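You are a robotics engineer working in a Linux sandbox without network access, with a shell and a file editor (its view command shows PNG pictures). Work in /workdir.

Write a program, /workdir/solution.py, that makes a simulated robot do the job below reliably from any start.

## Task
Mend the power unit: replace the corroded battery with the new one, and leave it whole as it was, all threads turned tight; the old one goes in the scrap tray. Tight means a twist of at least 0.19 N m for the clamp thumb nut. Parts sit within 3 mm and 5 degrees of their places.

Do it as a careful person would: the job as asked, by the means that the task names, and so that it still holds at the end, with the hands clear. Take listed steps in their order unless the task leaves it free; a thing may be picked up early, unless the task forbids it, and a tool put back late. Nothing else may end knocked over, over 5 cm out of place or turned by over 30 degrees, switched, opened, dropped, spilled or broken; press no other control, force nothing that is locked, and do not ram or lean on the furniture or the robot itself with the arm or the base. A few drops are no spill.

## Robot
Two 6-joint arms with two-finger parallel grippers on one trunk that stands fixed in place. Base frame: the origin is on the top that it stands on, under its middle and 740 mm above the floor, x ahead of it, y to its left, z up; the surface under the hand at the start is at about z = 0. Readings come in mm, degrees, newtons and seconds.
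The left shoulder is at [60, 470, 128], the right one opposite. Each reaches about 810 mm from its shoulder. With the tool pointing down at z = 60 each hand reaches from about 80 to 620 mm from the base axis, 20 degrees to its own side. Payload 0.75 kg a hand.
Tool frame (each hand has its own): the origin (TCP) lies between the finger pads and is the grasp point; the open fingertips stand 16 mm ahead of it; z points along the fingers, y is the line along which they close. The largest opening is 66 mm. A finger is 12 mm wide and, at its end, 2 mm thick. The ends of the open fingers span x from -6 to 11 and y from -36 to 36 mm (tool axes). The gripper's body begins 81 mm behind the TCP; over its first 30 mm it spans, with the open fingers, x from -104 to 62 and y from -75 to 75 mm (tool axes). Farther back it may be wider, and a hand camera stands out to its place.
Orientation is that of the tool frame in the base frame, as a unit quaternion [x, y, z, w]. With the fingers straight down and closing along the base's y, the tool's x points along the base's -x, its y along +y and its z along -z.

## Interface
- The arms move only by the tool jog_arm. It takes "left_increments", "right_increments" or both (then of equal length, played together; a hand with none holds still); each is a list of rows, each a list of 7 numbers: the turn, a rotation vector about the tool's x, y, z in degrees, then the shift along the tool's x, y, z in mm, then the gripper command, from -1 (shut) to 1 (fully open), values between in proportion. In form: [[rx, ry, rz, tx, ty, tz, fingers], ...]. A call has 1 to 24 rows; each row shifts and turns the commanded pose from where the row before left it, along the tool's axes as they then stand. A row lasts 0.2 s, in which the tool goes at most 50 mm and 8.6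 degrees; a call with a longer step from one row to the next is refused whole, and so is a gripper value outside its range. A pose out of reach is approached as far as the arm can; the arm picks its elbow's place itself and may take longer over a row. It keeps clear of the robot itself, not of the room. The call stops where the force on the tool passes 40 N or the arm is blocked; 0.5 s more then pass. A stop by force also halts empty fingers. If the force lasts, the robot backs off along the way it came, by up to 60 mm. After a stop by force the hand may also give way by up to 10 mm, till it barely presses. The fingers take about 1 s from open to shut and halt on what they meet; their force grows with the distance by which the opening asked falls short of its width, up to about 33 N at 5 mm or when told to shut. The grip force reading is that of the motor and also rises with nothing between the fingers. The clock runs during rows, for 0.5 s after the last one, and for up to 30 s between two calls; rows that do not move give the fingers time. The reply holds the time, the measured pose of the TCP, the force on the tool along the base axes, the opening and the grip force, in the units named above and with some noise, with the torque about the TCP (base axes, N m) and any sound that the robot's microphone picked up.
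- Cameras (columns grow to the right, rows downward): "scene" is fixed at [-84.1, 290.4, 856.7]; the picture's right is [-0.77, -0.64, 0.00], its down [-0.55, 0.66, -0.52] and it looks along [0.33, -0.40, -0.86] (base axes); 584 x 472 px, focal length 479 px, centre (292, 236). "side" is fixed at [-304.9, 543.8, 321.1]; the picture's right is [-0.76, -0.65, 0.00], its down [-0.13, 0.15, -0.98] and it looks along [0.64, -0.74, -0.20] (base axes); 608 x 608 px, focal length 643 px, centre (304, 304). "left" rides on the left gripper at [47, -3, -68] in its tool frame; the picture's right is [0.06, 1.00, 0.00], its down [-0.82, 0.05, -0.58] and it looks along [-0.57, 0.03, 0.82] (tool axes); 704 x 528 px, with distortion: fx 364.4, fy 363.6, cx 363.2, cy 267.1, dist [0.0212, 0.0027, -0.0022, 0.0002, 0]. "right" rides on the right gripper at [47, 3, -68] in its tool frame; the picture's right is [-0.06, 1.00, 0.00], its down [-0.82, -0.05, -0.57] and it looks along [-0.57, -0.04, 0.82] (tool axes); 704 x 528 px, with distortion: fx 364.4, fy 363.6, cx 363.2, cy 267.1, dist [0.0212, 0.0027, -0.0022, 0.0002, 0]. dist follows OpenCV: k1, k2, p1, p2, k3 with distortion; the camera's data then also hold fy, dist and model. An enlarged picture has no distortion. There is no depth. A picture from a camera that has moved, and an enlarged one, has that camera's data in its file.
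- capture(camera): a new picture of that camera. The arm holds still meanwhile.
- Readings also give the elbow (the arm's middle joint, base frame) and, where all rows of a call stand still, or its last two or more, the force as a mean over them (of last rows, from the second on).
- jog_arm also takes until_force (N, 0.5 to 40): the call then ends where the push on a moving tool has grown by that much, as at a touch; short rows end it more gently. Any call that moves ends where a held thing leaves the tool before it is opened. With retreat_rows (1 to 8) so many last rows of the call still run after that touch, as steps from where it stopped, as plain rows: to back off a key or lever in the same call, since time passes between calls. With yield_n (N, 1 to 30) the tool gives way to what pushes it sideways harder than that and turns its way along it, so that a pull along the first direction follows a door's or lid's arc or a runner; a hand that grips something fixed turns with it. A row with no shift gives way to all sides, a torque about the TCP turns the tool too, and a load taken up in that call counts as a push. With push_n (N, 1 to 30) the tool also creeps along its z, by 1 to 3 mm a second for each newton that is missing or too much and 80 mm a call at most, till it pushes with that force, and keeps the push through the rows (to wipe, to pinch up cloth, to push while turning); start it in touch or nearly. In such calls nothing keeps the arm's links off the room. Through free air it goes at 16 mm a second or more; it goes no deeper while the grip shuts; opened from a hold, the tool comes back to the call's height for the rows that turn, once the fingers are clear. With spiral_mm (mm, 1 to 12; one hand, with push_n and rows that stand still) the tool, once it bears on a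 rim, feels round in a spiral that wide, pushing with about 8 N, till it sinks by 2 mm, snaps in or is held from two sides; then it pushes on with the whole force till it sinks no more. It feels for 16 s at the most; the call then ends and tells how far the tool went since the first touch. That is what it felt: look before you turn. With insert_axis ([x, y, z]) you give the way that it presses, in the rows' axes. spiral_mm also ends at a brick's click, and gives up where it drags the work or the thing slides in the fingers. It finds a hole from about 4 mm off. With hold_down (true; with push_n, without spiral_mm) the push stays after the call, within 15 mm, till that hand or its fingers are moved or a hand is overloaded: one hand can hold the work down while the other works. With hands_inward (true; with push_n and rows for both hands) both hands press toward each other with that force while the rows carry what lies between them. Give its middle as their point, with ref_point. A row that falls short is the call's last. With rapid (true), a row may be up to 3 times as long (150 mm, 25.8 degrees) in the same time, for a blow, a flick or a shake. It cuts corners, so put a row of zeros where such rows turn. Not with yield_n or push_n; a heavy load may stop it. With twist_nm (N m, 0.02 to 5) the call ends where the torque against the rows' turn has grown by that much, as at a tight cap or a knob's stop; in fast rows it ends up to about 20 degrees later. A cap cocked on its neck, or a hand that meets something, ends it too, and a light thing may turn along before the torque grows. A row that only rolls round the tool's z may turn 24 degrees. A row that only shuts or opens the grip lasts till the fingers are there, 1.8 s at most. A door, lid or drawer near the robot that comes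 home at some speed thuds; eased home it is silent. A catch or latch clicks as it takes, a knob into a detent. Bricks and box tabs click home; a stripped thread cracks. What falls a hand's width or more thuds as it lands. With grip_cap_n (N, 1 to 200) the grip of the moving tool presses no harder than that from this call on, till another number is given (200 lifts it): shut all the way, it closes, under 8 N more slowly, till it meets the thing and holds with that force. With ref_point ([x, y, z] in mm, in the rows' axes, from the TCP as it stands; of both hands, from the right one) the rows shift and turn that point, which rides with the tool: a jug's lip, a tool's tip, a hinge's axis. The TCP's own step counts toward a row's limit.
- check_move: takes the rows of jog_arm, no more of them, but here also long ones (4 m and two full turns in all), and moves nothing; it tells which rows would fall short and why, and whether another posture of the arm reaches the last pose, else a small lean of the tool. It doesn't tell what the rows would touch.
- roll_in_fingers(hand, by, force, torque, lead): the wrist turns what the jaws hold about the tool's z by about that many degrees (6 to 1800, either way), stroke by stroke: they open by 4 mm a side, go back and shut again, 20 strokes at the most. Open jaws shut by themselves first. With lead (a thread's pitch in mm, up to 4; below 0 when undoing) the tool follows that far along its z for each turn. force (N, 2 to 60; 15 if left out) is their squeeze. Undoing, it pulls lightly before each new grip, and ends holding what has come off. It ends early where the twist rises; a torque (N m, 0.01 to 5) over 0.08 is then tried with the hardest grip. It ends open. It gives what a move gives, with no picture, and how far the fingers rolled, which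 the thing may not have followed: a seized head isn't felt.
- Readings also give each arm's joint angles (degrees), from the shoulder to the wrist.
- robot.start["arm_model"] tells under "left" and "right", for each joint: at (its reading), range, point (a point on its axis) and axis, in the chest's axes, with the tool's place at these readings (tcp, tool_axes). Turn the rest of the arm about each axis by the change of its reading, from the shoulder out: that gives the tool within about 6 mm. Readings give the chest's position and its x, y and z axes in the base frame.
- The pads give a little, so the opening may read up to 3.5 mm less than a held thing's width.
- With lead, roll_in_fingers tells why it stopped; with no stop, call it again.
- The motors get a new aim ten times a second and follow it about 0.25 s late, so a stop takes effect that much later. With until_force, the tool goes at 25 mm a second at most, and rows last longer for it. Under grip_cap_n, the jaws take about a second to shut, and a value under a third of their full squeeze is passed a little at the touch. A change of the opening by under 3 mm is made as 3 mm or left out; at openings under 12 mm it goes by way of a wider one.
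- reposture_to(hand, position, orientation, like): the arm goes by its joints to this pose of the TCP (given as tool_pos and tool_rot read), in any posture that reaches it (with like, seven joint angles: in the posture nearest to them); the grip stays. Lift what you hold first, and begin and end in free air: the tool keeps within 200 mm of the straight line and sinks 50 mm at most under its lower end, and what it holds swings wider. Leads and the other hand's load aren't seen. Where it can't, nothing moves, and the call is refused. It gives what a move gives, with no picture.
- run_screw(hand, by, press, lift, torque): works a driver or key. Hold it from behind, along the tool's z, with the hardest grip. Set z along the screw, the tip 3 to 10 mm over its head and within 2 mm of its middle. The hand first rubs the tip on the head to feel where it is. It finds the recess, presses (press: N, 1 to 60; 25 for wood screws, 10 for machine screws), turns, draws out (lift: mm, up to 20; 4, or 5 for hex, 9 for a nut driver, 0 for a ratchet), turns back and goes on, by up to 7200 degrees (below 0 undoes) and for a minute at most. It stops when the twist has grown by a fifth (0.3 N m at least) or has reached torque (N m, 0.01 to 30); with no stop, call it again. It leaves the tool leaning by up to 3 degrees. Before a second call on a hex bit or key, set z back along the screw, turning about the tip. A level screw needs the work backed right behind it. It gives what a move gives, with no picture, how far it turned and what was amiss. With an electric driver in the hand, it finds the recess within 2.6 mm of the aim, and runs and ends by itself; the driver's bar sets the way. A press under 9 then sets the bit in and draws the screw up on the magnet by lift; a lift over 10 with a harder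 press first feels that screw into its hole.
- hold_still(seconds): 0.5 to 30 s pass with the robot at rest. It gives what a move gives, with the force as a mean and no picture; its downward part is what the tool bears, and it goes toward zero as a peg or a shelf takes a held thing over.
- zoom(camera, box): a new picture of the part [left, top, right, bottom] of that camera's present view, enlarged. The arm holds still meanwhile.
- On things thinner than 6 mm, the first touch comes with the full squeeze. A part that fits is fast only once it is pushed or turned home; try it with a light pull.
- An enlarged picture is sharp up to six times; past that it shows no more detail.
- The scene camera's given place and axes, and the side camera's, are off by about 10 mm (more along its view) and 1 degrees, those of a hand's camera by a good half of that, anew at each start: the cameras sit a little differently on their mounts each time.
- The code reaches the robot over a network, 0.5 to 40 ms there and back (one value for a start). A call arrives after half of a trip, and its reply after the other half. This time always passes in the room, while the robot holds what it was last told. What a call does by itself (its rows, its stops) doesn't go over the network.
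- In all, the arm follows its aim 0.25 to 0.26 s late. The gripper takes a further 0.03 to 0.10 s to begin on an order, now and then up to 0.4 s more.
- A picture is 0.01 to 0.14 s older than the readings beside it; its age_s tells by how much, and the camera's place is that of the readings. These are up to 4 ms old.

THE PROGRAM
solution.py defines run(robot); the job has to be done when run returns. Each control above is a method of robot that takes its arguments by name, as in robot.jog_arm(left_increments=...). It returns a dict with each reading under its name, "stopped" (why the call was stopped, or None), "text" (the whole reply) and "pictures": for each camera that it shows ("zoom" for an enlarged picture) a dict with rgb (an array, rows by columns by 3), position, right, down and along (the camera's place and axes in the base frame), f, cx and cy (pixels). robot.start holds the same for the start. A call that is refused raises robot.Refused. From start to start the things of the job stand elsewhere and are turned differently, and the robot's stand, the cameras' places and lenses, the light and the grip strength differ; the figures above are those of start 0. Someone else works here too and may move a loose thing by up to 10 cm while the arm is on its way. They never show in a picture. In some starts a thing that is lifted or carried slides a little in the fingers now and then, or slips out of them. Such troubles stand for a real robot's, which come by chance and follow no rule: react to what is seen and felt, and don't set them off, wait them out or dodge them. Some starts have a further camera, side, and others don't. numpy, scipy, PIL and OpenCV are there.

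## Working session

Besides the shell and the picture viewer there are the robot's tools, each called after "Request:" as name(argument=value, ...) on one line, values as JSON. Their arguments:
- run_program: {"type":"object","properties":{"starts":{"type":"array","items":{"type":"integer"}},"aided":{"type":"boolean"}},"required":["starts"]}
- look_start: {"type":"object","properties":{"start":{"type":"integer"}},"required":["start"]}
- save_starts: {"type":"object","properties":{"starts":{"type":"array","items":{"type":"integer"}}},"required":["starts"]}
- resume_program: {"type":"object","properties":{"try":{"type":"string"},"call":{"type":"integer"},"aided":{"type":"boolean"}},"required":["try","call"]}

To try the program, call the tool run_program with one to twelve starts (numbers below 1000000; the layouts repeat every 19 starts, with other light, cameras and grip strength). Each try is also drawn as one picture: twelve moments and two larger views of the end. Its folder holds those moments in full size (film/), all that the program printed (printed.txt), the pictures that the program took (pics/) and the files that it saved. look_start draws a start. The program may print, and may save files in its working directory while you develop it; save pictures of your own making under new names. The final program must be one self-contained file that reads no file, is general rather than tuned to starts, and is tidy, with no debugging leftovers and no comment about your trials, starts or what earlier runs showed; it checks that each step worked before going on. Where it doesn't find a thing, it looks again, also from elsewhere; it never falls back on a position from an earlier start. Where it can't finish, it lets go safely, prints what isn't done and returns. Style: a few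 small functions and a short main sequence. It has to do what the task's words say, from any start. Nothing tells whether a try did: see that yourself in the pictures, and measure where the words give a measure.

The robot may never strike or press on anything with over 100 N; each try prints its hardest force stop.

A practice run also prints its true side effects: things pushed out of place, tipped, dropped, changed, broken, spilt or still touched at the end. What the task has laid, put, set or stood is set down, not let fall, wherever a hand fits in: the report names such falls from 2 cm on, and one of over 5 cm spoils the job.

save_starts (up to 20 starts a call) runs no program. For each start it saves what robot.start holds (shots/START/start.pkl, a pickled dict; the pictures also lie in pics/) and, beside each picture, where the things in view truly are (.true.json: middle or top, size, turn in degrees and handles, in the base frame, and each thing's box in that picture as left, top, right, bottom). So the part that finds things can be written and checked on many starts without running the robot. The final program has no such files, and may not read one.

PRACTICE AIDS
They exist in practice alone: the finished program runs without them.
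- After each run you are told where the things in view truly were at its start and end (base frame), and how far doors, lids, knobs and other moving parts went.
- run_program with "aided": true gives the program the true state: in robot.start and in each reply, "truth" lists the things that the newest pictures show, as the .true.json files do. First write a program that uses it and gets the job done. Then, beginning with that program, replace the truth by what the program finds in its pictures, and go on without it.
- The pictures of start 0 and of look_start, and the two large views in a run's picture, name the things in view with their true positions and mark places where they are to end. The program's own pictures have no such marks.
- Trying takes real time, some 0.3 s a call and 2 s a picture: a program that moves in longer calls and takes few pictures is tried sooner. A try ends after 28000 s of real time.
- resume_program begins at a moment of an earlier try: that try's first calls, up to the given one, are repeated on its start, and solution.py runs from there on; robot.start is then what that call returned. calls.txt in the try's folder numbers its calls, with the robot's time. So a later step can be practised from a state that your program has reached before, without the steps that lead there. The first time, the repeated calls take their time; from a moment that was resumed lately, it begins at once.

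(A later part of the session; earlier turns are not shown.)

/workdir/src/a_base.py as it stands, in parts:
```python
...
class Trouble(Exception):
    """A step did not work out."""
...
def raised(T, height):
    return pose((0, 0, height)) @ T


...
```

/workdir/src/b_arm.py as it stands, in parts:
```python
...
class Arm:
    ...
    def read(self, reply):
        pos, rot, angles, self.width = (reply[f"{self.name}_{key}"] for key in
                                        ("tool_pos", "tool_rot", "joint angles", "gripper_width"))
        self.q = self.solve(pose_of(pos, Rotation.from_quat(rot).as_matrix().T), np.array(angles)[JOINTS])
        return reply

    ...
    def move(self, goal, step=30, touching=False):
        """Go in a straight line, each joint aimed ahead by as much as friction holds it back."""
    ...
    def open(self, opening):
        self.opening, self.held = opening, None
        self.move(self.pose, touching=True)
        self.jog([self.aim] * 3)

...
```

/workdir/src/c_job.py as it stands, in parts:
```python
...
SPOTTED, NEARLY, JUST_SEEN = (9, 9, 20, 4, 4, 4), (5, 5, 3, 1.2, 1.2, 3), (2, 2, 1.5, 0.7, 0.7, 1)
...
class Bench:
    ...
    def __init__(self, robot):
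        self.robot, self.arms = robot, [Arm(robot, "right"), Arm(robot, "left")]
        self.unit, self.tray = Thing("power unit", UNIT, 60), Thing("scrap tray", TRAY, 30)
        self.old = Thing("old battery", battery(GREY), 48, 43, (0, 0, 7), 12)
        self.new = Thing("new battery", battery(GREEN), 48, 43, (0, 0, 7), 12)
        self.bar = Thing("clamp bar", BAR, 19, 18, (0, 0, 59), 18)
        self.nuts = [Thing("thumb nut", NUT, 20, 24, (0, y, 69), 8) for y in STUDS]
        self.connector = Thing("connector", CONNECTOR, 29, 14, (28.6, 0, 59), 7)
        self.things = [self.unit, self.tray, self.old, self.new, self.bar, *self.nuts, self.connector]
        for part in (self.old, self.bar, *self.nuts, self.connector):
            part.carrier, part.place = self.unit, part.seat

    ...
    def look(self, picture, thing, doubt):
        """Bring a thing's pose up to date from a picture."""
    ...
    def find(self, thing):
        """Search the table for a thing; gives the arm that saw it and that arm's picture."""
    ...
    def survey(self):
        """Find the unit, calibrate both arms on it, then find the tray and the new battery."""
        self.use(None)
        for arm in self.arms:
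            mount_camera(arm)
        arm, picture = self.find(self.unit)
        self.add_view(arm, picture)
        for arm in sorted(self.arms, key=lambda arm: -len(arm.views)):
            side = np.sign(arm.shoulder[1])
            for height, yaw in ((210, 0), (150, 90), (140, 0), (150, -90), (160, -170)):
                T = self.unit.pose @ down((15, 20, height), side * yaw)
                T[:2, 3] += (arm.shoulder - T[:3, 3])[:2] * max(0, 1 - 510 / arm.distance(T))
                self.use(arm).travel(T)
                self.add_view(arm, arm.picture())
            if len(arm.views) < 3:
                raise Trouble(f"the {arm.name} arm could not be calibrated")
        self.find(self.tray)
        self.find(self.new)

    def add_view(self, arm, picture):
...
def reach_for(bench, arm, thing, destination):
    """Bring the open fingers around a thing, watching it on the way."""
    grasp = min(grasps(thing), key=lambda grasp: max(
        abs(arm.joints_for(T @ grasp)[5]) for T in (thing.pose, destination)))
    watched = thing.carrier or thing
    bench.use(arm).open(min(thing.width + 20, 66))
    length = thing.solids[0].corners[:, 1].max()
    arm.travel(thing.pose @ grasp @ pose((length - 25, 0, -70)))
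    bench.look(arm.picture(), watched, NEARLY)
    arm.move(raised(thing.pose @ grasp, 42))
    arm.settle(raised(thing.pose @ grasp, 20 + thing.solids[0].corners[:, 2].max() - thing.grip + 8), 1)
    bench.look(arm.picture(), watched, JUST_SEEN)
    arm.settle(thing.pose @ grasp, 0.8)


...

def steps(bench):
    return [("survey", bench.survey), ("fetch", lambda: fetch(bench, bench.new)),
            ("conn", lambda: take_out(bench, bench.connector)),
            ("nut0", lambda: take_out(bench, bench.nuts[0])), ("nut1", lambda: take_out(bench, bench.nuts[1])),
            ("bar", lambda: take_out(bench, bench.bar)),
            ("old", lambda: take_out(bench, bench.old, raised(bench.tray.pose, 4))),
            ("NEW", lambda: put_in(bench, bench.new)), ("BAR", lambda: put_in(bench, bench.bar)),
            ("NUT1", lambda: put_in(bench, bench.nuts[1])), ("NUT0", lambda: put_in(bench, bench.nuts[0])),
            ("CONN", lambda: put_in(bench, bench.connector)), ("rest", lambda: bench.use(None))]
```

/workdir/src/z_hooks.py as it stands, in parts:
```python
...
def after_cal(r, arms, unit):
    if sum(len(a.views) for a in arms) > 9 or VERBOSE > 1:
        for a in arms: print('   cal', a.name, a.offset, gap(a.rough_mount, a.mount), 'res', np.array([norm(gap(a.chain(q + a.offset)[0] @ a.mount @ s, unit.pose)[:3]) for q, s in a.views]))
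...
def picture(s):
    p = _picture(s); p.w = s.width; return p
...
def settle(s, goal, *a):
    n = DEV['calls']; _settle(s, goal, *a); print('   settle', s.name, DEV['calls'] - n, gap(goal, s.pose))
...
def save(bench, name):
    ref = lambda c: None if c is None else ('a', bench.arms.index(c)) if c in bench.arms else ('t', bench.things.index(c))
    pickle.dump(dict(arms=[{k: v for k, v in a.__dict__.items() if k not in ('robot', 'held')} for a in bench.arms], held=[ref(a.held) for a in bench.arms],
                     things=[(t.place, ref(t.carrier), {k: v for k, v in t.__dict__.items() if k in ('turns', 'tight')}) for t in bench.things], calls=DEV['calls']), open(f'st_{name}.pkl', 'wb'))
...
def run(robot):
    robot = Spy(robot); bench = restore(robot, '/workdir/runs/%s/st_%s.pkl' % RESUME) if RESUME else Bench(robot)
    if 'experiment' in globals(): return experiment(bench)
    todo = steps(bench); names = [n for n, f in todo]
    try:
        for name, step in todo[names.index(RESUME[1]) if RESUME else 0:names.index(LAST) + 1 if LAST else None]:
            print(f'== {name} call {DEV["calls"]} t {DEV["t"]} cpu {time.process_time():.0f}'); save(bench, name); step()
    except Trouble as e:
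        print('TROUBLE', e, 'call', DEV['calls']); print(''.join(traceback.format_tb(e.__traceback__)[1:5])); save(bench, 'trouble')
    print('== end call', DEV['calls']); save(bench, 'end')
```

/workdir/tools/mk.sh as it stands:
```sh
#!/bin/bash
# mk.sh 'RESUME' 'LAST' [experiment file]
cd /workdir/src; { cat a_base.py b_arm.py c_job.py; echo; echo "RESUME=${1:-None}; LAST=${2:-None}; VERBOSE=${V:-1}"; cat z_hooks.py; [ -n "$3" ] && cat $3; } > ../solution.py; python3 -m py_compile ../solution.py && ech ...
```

Request:
run_program(starts=[0], aided=true)

```text
start 0: the program ran to its end; ended at 78 s after 42 calls; force stops 0; side effects: none; picture: runs/016_start0/film.png
truly, at the start (base frame, mm): new battery middle [218.0, 176.0, 28.0], turned 94.0 degrees; battery clamp bar middle [213.0, -80.0, 64.0], turned -90.0 degrees; clamp thumb nut middle [213.0, -12.0, 75.0], turned -90.0 degrees; clamp thumb nut middle [213.0, -148.0, 75.0], turned -90.0 degrees; battery connector middle [242.0, -80.0, 72.0], turned -90.0 degrees; corroded battery middle [213.0, -80.0, 35.0], turned -90.0 degrees; scrap tray top [251.0, -340.0, 4.0], turned -90.0 degrees; lock power unit middle [241.0, -50.0, 39.0], turned -90.0 degrees; leaflet middle [501.0, -3.0, 133.0], turned -98.0 degrees; scrap tray middle [251.0, -340.0, 15.0], turned -90.0 degrees
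truly, at the end (base frame, mm): new battery middle [263.0, 146.0, 28.0], turned 94.0 degrees; battery clamp bar middle [213.0, -80.0, 64.0], turned -90.0 degrees; clamp thumb nut middle [213.0, -12.0, 75.0], turned -90.0 degrees; clamp thumb nut middle [213.0, -148.0, 75.0], turned -90.0 degrees; battery connector middle [242.0, -80.0, 72.0], turned -90.0 degrees; corroded battery middle [213.0, -80.0, 35.0], turned -90.0 degrees; scrap tray top [251.0, -340.0, 4.0], turned -90.0 degrees; lock power unit middle [241.0, -50.0, 39.0], turned -90.0 degrees; scrap tray middle [251.0, -340.0, 15.0], turned -90.0 degrees; leaflet middle [501.0, -3.0, 133.0], turned -98.0 degrees
right [ 2.4 -0.1  0.4 -4.3 -3.8 -0.5] [-0.1  0.6  0.1  0.2  0.2 -0. ] res [0.9 1.2 0.6 0.2 0.5 0.3]
   cal left [-2.4 -0.2 -0.4  2.7  1.9 -1.7] [ 0.6  0.9  0.  -0.4 -0.   0. ] res [0.3 0.3]
  L010 #25 power uni q0.80 d [ 1.   1.4 -0.   0.2 -0.  -0.3] at [217.4 -79.7  -0.    0.2  -0.   -1.4] [241 -50  39]y-90t0
   cal right [ 2.  -0.2  0.4 -4.3 -3.8 -1.1] [-0.1  0.6  0.1  0.2  0.2 -0. ] res [1.  1.2 0.6 0.2 0.5 0.3]
   cal left [-2.6  0.4 -1.3  2.7  2.3 -1.6] [ 0.6  0.4  0.1 -0.3 -0.1  0. ] res [1.1 0.2 0.6]
  L011 #27 power uni q0.84 d [ 1.  -1.3  0.8 -0.2 -0.5 -0.3] at [220.3 -83.8   0.8  -0.3  -0.5  -1.2] [241 -50  39]y-90t0
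   cal right [ 2.2 -0.2  0.4 -4.3 -3.8 -1.4] [-0.1  0.5  0.1  0.2  0.3 -0. ] res [1.1 1.2 0.6 0.2 0.5 0.3]
   cal left [-2.5  0.3 -1.1  2.8  2.4 -0.9] [ 0.8  0.6  0.1 -0.1 -0.   0. ] res [1.6 0.7 0.5 0.6]
  L012 #29 power uni q0.63 d [ 0.1  0.1 -0.1 -0.  -0.5 -0.2] at [218.4 -82.1  -0.1  -0.   -0.5  -0.6] [241 -50  39]y-90t0
   cal right [ 2.2 -0.2  0.5 -4.3 -3.8 -1.5] [-0.1  0.5  0.1  0.2  0.3 -0. ] res [1.1 1.2 0.6 0.3 0.5 0.3]
   cal left [-2.5  0.3 -1.2  2.9  2.5 -0.7] [ 1.1  0.7  0.2 -0.1 -0.1  0. ] res [1.6 0.7 0.5 0.7 0.1]
   spot [280   0] [ 264. -336.   -0.] 0.96
   spot [ 264. -336.] [ 260. -343.    0.] 0.95
  L013 #34 scrap tra q0.89 d [-0.3  1.1 -2.3 -0.2 -0.1 -0.4] at [ 259.7 -341.9   -2.3   -0.2   -0.1   -0.4] [ 251 -340   15]y-90t0
   spot [280   0] [ 218.  200. -177.] 0.81
   spot [218. 200.] [ 218.  172. -177.] 0.79
  L014 #38 new batte q0.64 d [ 1.3  0.4  1.4  0.1 -0.5  0.8] at [ 216.8  171.6    1.4   -0.8   -0.2 -176.2] [218 176  28]y94t0
== fetch call 38 t 71.7 cpu 13
   place new battery [-88.   12.2  -0. ] 0.1 s
  L015 #42 new batte q0.00 d [ 0.  -1.6  0.  -0.1  0.   0.2] at [ 216.6  173.2    1.4   -0.8   -0.1 -176. ] [262 146  28]y94t0
TROUBLE the new battery is not where it was thought to be call 42
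  File "solution.py", line 809, in <lambda>
    return [("survey", bench.survey), ("fetch", lambda: fetch(bench, bench.new)),
                                                        ~~~~~^^^^^^^^^^^^^^^^^^
  File "solution.py", line 766, in fetch
    reach_for(bench, helper, part, place)
    ~~~~~~~~~^^^^^^^^^^^^^^^^^^^^^^^^^^^^
  File "solution.py", line 690, in reach_for
    bench.look(arm.picture(), watched, NEARLY)
    ~~~~~~~~~~^^^^^^^^^^^^^^^^^^^^^^^^^^^^^^^^
  File "solution.py", line 864, in look
    try: return _look(s, picture, thing, doubt)
                ~~~~~^^^^^^^^^^^^^^^^^^^^^^^^^^

== end call 42
```

```bash
cd /workdir; cat $(ls -d runs/* | tail -1)/printed.txt | cut -c1-220
```

```text
== survey call 0 t 0 cpu 1
   mount right 0.7 [ 50.3   6.8 -77. ]
   mount left 0.69 [ 40.6  -6.8 -67.8]
   spot [280   0] [222. -64.   0.] 0.84
   spot [222. -64.] [ 197. -103.    0.] 0.84
  L001 #7 power uni q0.90 d [-5.1 -0.9  0.9 -2.   4.8 -3.1] at [ 191.9 -103.9    0.9   -2.     4.8   -3.1] [241 -50  39]y-90t0
   spot [ 191.9 -103.9] [ 194.9 -100.9   -3. ] 0.85
  L002 #7 power uni q0.90 d [-2.8 -3.1  0.9 -2.1  4.8 -0.1] at [ 191.9 -103.9    0.9   -2.     4.8   -3.1] [241 -50  39]y-90t0
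   cal right [-0.   0.2 -0.  -4.1 -3.3  0. ] [ 0.2 -0.1  0.1 -0.  -0.1  0. ] res [0.]
   cal left [0. 0. 0. 0. 0. 0.] [0. 0. 0. 0. 0. 0.] res []
  L003 #9 power uni q0.88 d [ 1.1 -0.8 -1.2 -0.1  0.  -0. ] at [233.1 -89.1  -1.2  -0.1   0.   -4.2] [241 -50  39]y-90t0
   cal right [ 0.  -0.2  0.4 -3.8 -3.1  0.3] [ 1.6 -0.4  0.6 -0.2 -0.5  0. ] res [0.7 0.6]
   cal left [0. 0. 0. 0. 0. 0.] [0. 0. 0. 0. 0. 0.] res []
  L004 #11 power uni q0.86 d [-0.8 -1.3  0.3 -1.5  0.2 -0.4] at [228.6 -92.3   0.3  -1.4   0.2  -4.7] [241 -50  39]y-90t0
   cal right [-0.  -0.4  0.7 -4.3 -3.9 -0.1] [ 0.   0.9  0.   0.3  0.3 -0. ] res [1.  1.  0.2]
   cal left [0. 0. 0. 0. 0. 0.] [0. 0. 0. 0. 0. 0.] res []
  L005 #13 power uni q0.86 d [-0.3 -0.1  0.6 -0.3  0.1  0.4] at [232.3 -89.2   0.6  -0.3   0.1  -3.7] [241 -50  39]y-90t0
   cal right [-0.  -0.1  0.3 -4.2 -3.8 -0.5] [ 0.2  0.7  0.1  0.3  0.2 -0. ] res [1.  1.2 0.3 0.3]
   cal left [0. 0. 0. 0. 0. 0.] [0. 0. 0. 0. 0. 0.] res []
  L006 #15 power uni q0.89 d [ 0.4 -0.1  0.7  0.3 -0.1  0.4] at [233.3 -87.3   0.7   0.3  -0.1  -3.2] [241 -50  39]y-90t0
   cal right [-0.  -0.1  0.3 -4.2 -3.8 -0.4] [-0.   0.7  0.1  0.2  0.2 -0. ] res [0.9 1.2 0.5 0.2 0.6]
   cal left [0. 0. 0. 0. 0. 0.] [0. 0. 0. 0. 0. 0.] res []
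  L007 #17 power uni q0.61 d [0.1 0.2 0.4 0.2 0.  0.1] at [233.1 -87.6   0.4   0.2   0.   -3.6] [241 -50  39]y-90t0
   cal right [-0.  -0.1  0.3 -4.3 -3.8 -0.3] [-0.1  0.6  0.1  0.2  0.2 -0. ] res [0.9 1.2 0.6 0.2 0.5 0.3]
   cal left [0. 0. 0. 0. 0. 0.] [0. 0. 0. 0. 0. 0.] res []
   spot [233.1 -88. ] [215.1 -92.   -3. ] 0.9
  L008 #21 power uni q0.74 d [ 2.6 -2.9 -3.6 -0.5 -3.   1.7] at [217.6 -95.   -3.6  -0.6  -3.   -1.3] [241 -50  39]y-90t0
   cal right [ 2.4 -0.1  0.4 -4.3 -3.8 -0.6] [-0.1  0.6  0.1  0.2  0.2 -0. ] res [0.9 1.2 0.6 0.2 0.5 0.3]
   cal left [-2.5 -0.4  0.1  2.5  2.  -1.7] [-0.2  0.1 -0.1  0.   0.1  0. ] res [0.]
  L009 #23 power uni q0.83 d [ 2.4  3.4 -0.3  0.1 -0.5  0.3] at [219.5 -77.9  -0.3   0.1  -0.5  -0.8] [241 -50  39]y-90t0
   cal right [ 2.4 -0.1  0.4 -4.3 -3.8 -0.5] [-0.1  0.6  0.1  0.2  0.2 -0. ] res [0.9 1.2 0.6 0.2 0.5 0.3]
   cal left [-2.4 -0.2 -0.4  2.7  1.9 -1.7] [ 0.6  0.9  0.  -0.4 -0.   0. ] res [0.3 0.3]
  L010 #25 power uni q0.80 d [ 1.   1.4 -0.   0.2 -0.  -0.3] at [217.4 -79.7  -0.    0.2  -0.   -1.4] [241 -50  39]y-90t0
   cal right [ 2.  -0.2  0.4 -4.3 -3.8 -1.1] [-0.1  0.6  0.1  0.2  0.2 -0. ] res [1.  1.2 0.6 0.2 0.5 0.3]
   cal left [-2.6  0.4 -1.3  2.7  2.3 -1.6] [ 0.6  0.4  0.1 -0.3 -0.1  0. ] res [1.1 0.2 0.6]
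  L011 #27 power uni q0.84 d [ 1.  -1.3  0.8 -0.2 -0.5 -0.3] at [220.3 -83.8   0.8  -0.3  -0.5  -1.2] [241 -50  39]y-90t0
   cal right [ 2.2 -0.2  0.4 -4.3 -3.8 -1.4] [-0.1  0.5  0.1  0.2  0.3 -0. ] res [1.1 1.2 0.6 0.2 0.5 0.3]
   cal left [-2.5  0.3 -1.1  2.8  2.4 -0.9] [ 0.8  0.6  0.1 -0.1 -0.   0. ] res [1.6 0.7 0.5 0.6]
  L012 #29 power uni q0.63 d [ 0.1  0.1 -0.1 -0.  -0.5 -0.2] at [218.4 -82.1  -0.1  -0.   -0.5  -0.6] [241 -50  39]y-90t0
   cal right [ 2.2 -0.2  0.5 -4.3 -3.8 -1.5] [-0.1  0.5  0.1  0.2  0.3 -0. ] res [1.1 1.2 0.6 0.3 0.5 0.3]
   cal left [-2.5  0.3 -1.2  2.9  2.5 -0.7] [ 1.1  0.7  0.2 -0.1 -0.1  0. ] res [1.6 0.7 0.5 0.7 0.1]
   spot [280   0] [ 264. -336.   -0.] 0.96
   spot [ 264. -336.] [ 260. -343.    0.] 0.95
  L013 #34 scrap tra q0.89 d [-0.3  1.1 -2.3 -0.2 -0.1 -0.4] at [ 259.7 -341.9   -2.3   -0.2   -0.1   -0.4] [ 251 -340   15]y-90t0
   spot [280   0] [ 218.  200. -177.] 0.81
   spot [218. 200.] [ 218.  172. -177.] 0.79
  L014 #38 new batte q0.64 d [ 1.3  0.4  1.4  0.1 -0.5  0.8] at [ 216.8  171.6    1.4   -0.8   -0.2 -176.2] [218 176  28]y94t0
== fetch call 38 t 71.7 cpu 13
   place new battery [-88.   12.2  -0. ] 0.1 s
  L015 #42 new batte q0.00 d [ 0.  -1.6  0.  -0.1  0.   0.2] at [ 216.6  173.2    1.4   -0.8   -0.1 -176. ] [262 146  28]y94t0
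TROUBLE the new battery is not where it was thought to be call 42
  File "solution.py", line 809, in <lambda>
    return [("survey", bench.survey), ("fetch", lambda: fetch(bench, bench.new)),
                                                        ~~~~~^^^^^^^^^^^^^^^^^^
  File "solution.py", line 766, in fetch
    reach_for(bench, helper, part, place)
    ~~~~~~~~~^^^^^^^^^^^^^^^^^^^^^^^^^^^^
  File "solution.py", line 690, in reach_for
    bench.look(arm.picture(), watched, NEARLY)
    ~~~~~~~~~~^^^^^^^^^^^^^^^^^^^^^^^^^^^^^^^^
  File "solution.py", line 864, in look
    try: return _look(s, picture, thing, doubt)
                ~~~~~^^^^^^^^^^^^^^^^^^^^^^^^^^

== end call 42
```

```bash
cd /workdir/src; python3 - <<'E'
s=open('c_job.py').read()
s=s.replace('''    bench.look(arm.picture(), watched, NEARLY)
    arm.move(raised(thing.pose @ grasp, 42))
''','''    bench.suspect = watched
    bench.look(arm.picture(), watched, NEARLY)
    arm.move(raised(thing.pose @ grasp, 42))
''').replace('''    arm.settle(thing.pose @ grasp, 0.8)
''','''    bench.suspect = None
    arm.settle(thing.pose @ grasp, 0.8)
''').replace("        for part in (self.old, self.bar","        self.suspect = None\n        for part in (self.old, self.bar")
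s=s.replace('''def steps(bench):
    return [''','''def persist(bench, step):
    for attempt in range(3):
        try:
            return step()
        except Trouble as trouble:
            print("trouble:", trouble)
            if not bench.suspect:
                raise
            bench.find(bench.suspect)
            bench.suspect = None
    raise Trouble("gave up")


def steps(bench):
    return [''')
s=s.replace('''        arm, picture = self.find(self.unit)
        self.add_view(arm, picture)
''','''        self.add_view(*self.find(self.unit))
''')
open('c_job.py','w').write(s)
s=open('z_hooks.py').read().replace("save(bench, name); step()","save(bench, name); persist(bench, step)").replace("sum(len(a.views) for a in arms) > 9","sum(len(a.views) for a in arms) > 10")
open('z_hooks.py','w').write(s)
E
../tools/mk.sh '("016_start0","fetch")' None; grep -n "^38 " ../runs/016_start0/calls.txt
```

```text
built
38:38 71.7 s capture
```

Request:
resume_program(try="016_start0", call=38, aided=true)

```text
start 0: the program ran to its end; ended at 459 s after 103 calls; force stops 0; side effects: pu chassis is still touched; picture: runs/017_start0/film.png
truly, at the start (base frame, mm): new battery middle [218.0, 176.0, 28.0], turned 94.0 degrees; battery clamp bar middle [213.0, -80.0, 64.0], turned -90.0 degrees; clamp thumb nut middle [213.0, -12.0, 75.0], turned -90.0 degrees; clamp thumb nut middle [213.0, -148.0, 75.0], turned -90.0 degrees; battery connector middle [242.0, -80.0, 72.0], turned -90.0 degrees; corroded battery middle [213.0, -80.0, 35.0], turned -90.0 degrees; scrap tray top [251.0, -340.0, 4.0], turned -90.0 degrees; lock power unit middle [241.0, -50.0, 39.0], turned -90.0 degrees; leaflet middle [501.0, -3.0, 133.0], turned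 -98.0 degrees; scrap tray middle [251.0, -340.0, 15.0], turned -90.0 degrees
truly, at the end (base frame, mm): new battery middle [122.0, -67.0, 28.0], turned -90.0 degrees; battery clamp bar middle [212.0, -80.0, 64.0], turned -90.0 degrees; clamp thumb nut middle [212.0, -13.0, 75.0], turned -91.0 degrees; clamp thumb nut middle [243.0, -152.0, 19.0], turned -84.0 degrees; battery connector middle [131.0, -173.0, 13.0], turned -89.0 degrees; corroded battery middle [212.0, -81.0, 35.0], turned -91.0 degrees; scrap tray top [251.0, -340.0, 4.0], turned -90.0 degrees; lock power unit middle [240.0, -51.0, 39.0], turned -91.0 degrees; scrap tray middle [251.0, -340.0, 15.0], turned -90.0 degrees; leaflet middle [501.0, -3.0, 133.0], turned -98.0 degrees
2
   place connector [-88.  -97.8  -0. ] 0.1 s
  L007 #81 power uni q0.81 d [ 0.3  2.4 -1.2  0.2 -0.   0.3] at [218.3 -79.7  -1.2   0.2  -0.    0.1] [241 -50  39]y-90t0
   settle right 6 [ 0.1  0.6  0.3  0.3 -0.2 -0.1]
  L008 #89 power uni q0.86 d [-0.4 -0.9  0.8 -0.1 -0.  -0.5] at [217.9 -80.7  -0.4   0.1  -0.   -0.4] [241 -50  39]y-90t0
   settle right 2 [-0.3  0.6  0.3  0.4 -0.1 -0.1]
   closed right 12.9 [   0.1   -0.    28.4  127.3 -127.3   -0. ]
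    #94 jog_arm  ['heard: pop']
  L009 #96 connector q0.69 d [-0.2 -0.4  0.6 -0.9  0.1 -0.1] at [245.7 -84.7  81.1  -2.    0.6  -0.6] [241 -83  94]y-90t1
  L010 #100 connector q0.74 d [ 0.  -0.3 -0.2  0.8 -0.3 -0.2] at [ 130.2 -179.7   16.     1.5   -0.4   -0.2] [ 123 -176   29]y-90t2
   lower [ 1.1  2.4 -0.2  0.5 -0.2  0. ] F [1.3, -3.6, 21.4]
== nut0 call 107 t 157.5 cpu 4
   place thumb nut [ -67.9 -169.3    0. ] 0.2 s
  L011 #112 power uni q0.90 d [ 2.9 -1.3  0.5 -0.  -0.1 -0.2] at [220.8 -82.    0.2   0.   -0.1  -0.6] [241 -50  39]y-90t0
   settle right 3 [-0.  -0.1 -0.7 -0.3  0.1 -0.3]
  L012 #117 power uni q0.92 d [-1.5  0.1 -0.2 -0.  -0.   0.2] at [219.3 -81.9  -0.1   0.   -0.1  -0.5] [241 -50  39]y-90t0
   settle right 5 [ 0.3  0.2  1.1  0.   0.1 -0.1]
    #123 roll_in_fingers -540.0 ['fingers rolled: -441.0', 'strokes: 4']
    #124 roll_in_fingers -540.0 ['fingers rolled: -540.0', 'strokes: 4']
    #125 roll_in_fingers -540.0 ['fingers rolled: -540.0', 'strokes: 4']
    #126 roll_in_fingers -540.0 ['fingers rolled: -540.0', 'strokes: 4']
    #127 roll_in_fingers -339.0 ['fingers rolled: -339.0', 'strokes: 3']
  L013 #134 power uni q0.88 d [-0.7 -0.8  0.3  0.1 -0.  -0.7] at [218.6 -82.7   0.2   0.1  -0.1  -1.2] [240 -51  39]y-91t0
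   settle right 2 [ 0.6  0.  -1.2 -0.  -0.1 -0.1]
  L014 #138 power uni q0.91 d [-0.2 -0.2 -0.9 -0.2 -0.   0.4] at [218.3 -82.9  -0.7  -0.   -0.2  -0.8] [240 -51  39]y-91t0
   settle right 1 [-0.2 -0.1 -0.7  0.1 -0.1 -0.2]
trouble: the fingers missed the thumb nut
TROUBLE the fingers missed the thumb nut call 141
  File "solution.py", line 813, in persist
    return step()
  File "solution.py", line 826, in <lambda>
    ("nut0", lambda: take_out(bench, bench.nuts[0])), ("nut1", lambda: take_out(bench, bench.nuts[1])),
                     ~~~~~~~~^^^^^^^^^^^^^^^^^^^^^^
  File "solution.py", line 756, in take_out
    close_on(bench, arm, part)
    ~~~~~~~~^^^^^^^^^^^^^^^^^^
  File "solution.py", line 867, in g
    r = f(*a, **k); after(r, *a, **k); return r

== end call 141
```

```bash
cd /workdir; ls; ls runs | tail -5; ls runs/017_start0; cat runs/017_start0/printed.txt | tail -80
```

```text
__pycache__
dev
pics
runs
shots
solution.py
src
st_b0.pkl
st_c0.pkl
st_c1.pkl
st_e0.pkl
st_m0.pkl
st_m1.pkl
st_n0.pkl
st_n1.pkl
st_n2.pkl
st_o0.pkl
start0
tools
013_start0
014_start0
015_start0
016_start0
017_start0
L001.jpg
L001.pkl
L002.jpg
L002.pkl
L003.jpg
L003.pkl
L004.jpg
L004.pkl
L005.jpg
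L005.pkl
L006.jpg
L006.pkl
L007.jpg
L007.pkl
L008.jpg
L008.pkl
L009.jpg
L009.pkl
L010.jpg
L010.pkl
L011.jpg
L011.pkl
L012.jpg
L012.pkl
L013.jpg
L013.pkl
L014.jpg
L014.pkl
calls.txt
film
film.png
pics
printed.txt
solution.py
st_conn.pkl
st_end.pkl
st_fetch.pkl
st_nut0.pkl
st_trouble.pkl
== fetch call 38 t 0 cpu 0
   place new battery [-88.   12.2  -0. ] 0.1 s
  L001 #42 new batte q0.00 d [-0.2  0.1 -0.   0.   0.  -0. ] at [ 217.   171.4    1.3   -0.8   -0.2 -176.2] [263 146  28]y94t0
trouble: the new battery is not where it was thought to be
   spot [216.8 171.6] [ 268.8  139.6 -177. ] 0.83
  L002 #44 new batte q0.60 d [ 1.1 -0.3  0.3 -0.1 -0.5  0.7] at [ 267.6  139.8    0.3   -0.8    0.1 -176.3] [268 143  28]y94t0
   place new battery [-88.   12.2  -0. ] 0.1 s
  L003 #48 new batte q0.65 d [-3.1 -1.   0.4  0.4 -0.4  0.6] at [ 270.6  141.     0.7   -1.4   -0.6 -175.7] [268 143  28]y94t0
   settle left 2 [ 0.5  0.2  0.5 -0.5 -0.2  0.2]
  L004 #52 new batte q0.64 d [ 0.6  0.2  0.4  0.2 -0.1 -0.1] at [ 270.1  140.8    1.2   -1.5   -0.9 -175.8] [268 143  28]y94t0
   settle left 5 [-0.5 -0.1 -0.1  0.  -0.1  0.1]
   closed left 42.5 [   0.4    0.    48.  -127.3 -127.3    0. ]
  L005 #62 new batte q0.62 d [ 0.4  0.7 -0.4  0.2  0.6  0.3] at [ 264.8  147.2    4.2   -1.7    1.6 -175.4] [261 148  31]y94t2
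  L006 #67 new batte q0.72 d [ 0.1 -0.2 -0.1 -0.2 -0.1 -0. ] at [127.9 -71.9  19.1  -0.4  -0.2  -0.4] [121 -68  49]y-91t1
   lower [ 0.6 -1.  -2.2 -0.3 -0.1 -0.1] F [-0.8, -1.9, 13.1]
== conn call 75 t 118.8 cpu 2
   place connector [-88.  -97.8  -0. ] 0.1 s
  L007 #81 power uni q0.81 d [ 0.3  2.4 -1.2  0.2 -0.   0.3] at [218.3 -79.7  -1.2   0.2  -0.    0.1] [241 -50  39]y-90t0
   settle right 6 [ 0.1  0.6  0.3  0.3 -0.2 -0.1]
  L008 #89 power uni q0.86 d [-0.4 -0.9  0.8 -0.1 -0.  -0.5] at [217.9 -80.7  -0.4   0.1  -0.   -0.4] [241 -50  39]y-90t0
   settle right 2 [-0.3  0.6  0.3  0.4 -0.1 -0.1]
   closed right 12.9 [   0.1   -0.    28.4  127.3 -127.3   -0. ]
    #94 jog_arm  ['heard: pop']
  L009 #96 connector q0.69 d [-0.2 -0.4  0.6 -0.9  0.1 -0.1] at [245.7 -84.7  81.1  -2.    0.6  -0.6] [241 -83  94]y-90t1
  L010 #100 connector q0.74 d [ 0.  -0.3 -0.2  0.8 -0.3 -0.2] at [ 130.2 -179.7   16.     1.5   -0.4   -0.2] [ 123 -176   29]y-90t2
   lower [ 1.1  2.4 -0.2  0.5 -0.2  0. ] F [1.3, -3.6, 21.4]
== nut0 call 107 t 157.5 cpu 4
   place thumb nut [ -67.9 -169.3    0. ] 0.2 s
  L011 #112 power uni q0.90 d [ 2.9 -1.3  0.5 -0.  -0.1 -0.2] at [220.8 -82.    0.2   0.   -0.1  -0.6] [241 -50  39]y-90t0
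   settle right 3 [-0.  -0.1 -0.7 -0.3  0.1 -0.3]
  L012 #117 power uni q0.92 d [-1.5  0.1 -0.2 -0.  -0.   0.2] at [219.3 -81.9  -0.1   0.   -0.1  -0.5] [241 -50  39]y-90t0
   settle right 5 [ 0.3  0.2  1.1  0.   0.1 -0.1]
    #123 roll_in_fingers -540.0 ['fingers rolled: -441.0', 'strokes: 4']
    #124 roll_in_fingers -540.0 ['fingers rolled: -540.0', 'strokes: 4']
    #125 roll_in_fingers -540.0 ['fingers rolled: -540.0', 'strokes: 4']
    #126 roll_in_fingers -540.0 ['fingers rolled: -540.0', 'strokes: 4']
    #127 roll_in_fingers -339.0 ['fingers rolled: -339.0', 'strokes: 3']
  L013 #134 power uni q0.88 d [-0.7 -0.8  0.3  0.1 -0.  -0.7] at [218.6 -82.7   0.2   0.1  -0.1  -1.2] [240 -51  39]y-91t0
   settle right 2 [ 0.6  0.  -1.2 -0.  -0.1 -0.1]
  L014 #138 power uni q0.91 d [-0.2 -0.2 -0.9 -0.2 -0.   0.4] at [218.3 -82.9  -0.7  -0.   -0.2  -0.8] [240 -51  39]y-91t0
   settle right 1 [-0.2 -0.1 -0.7  0.1 -0.1 -0.2]
trouble: the fingers missed the thumb nut
TROUBLE the fingers missed the thumb nut call 141
  File "solution.py", line 813, in persist
    return step()
  File "solution.py", line 826, in <lambda>
    ("nut0", lambda: take_out(bench, bench.nuts[0])), ("nut1", lambda: take_out(bench, bench.nuts[1])),
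                     ~~~~~~~~^^^^^^^^^^^^^^^^^^^^^^
  File "solution.py", line 756, in take_out
    close_on(bench, arm, part)
    ~~~~~~~~^^^^^^^^^^^^^^^^^^
  File "solution.py", line 867, in g
    r = f(*a, **k); after(r, *a, **k); return r

== end call 141
```

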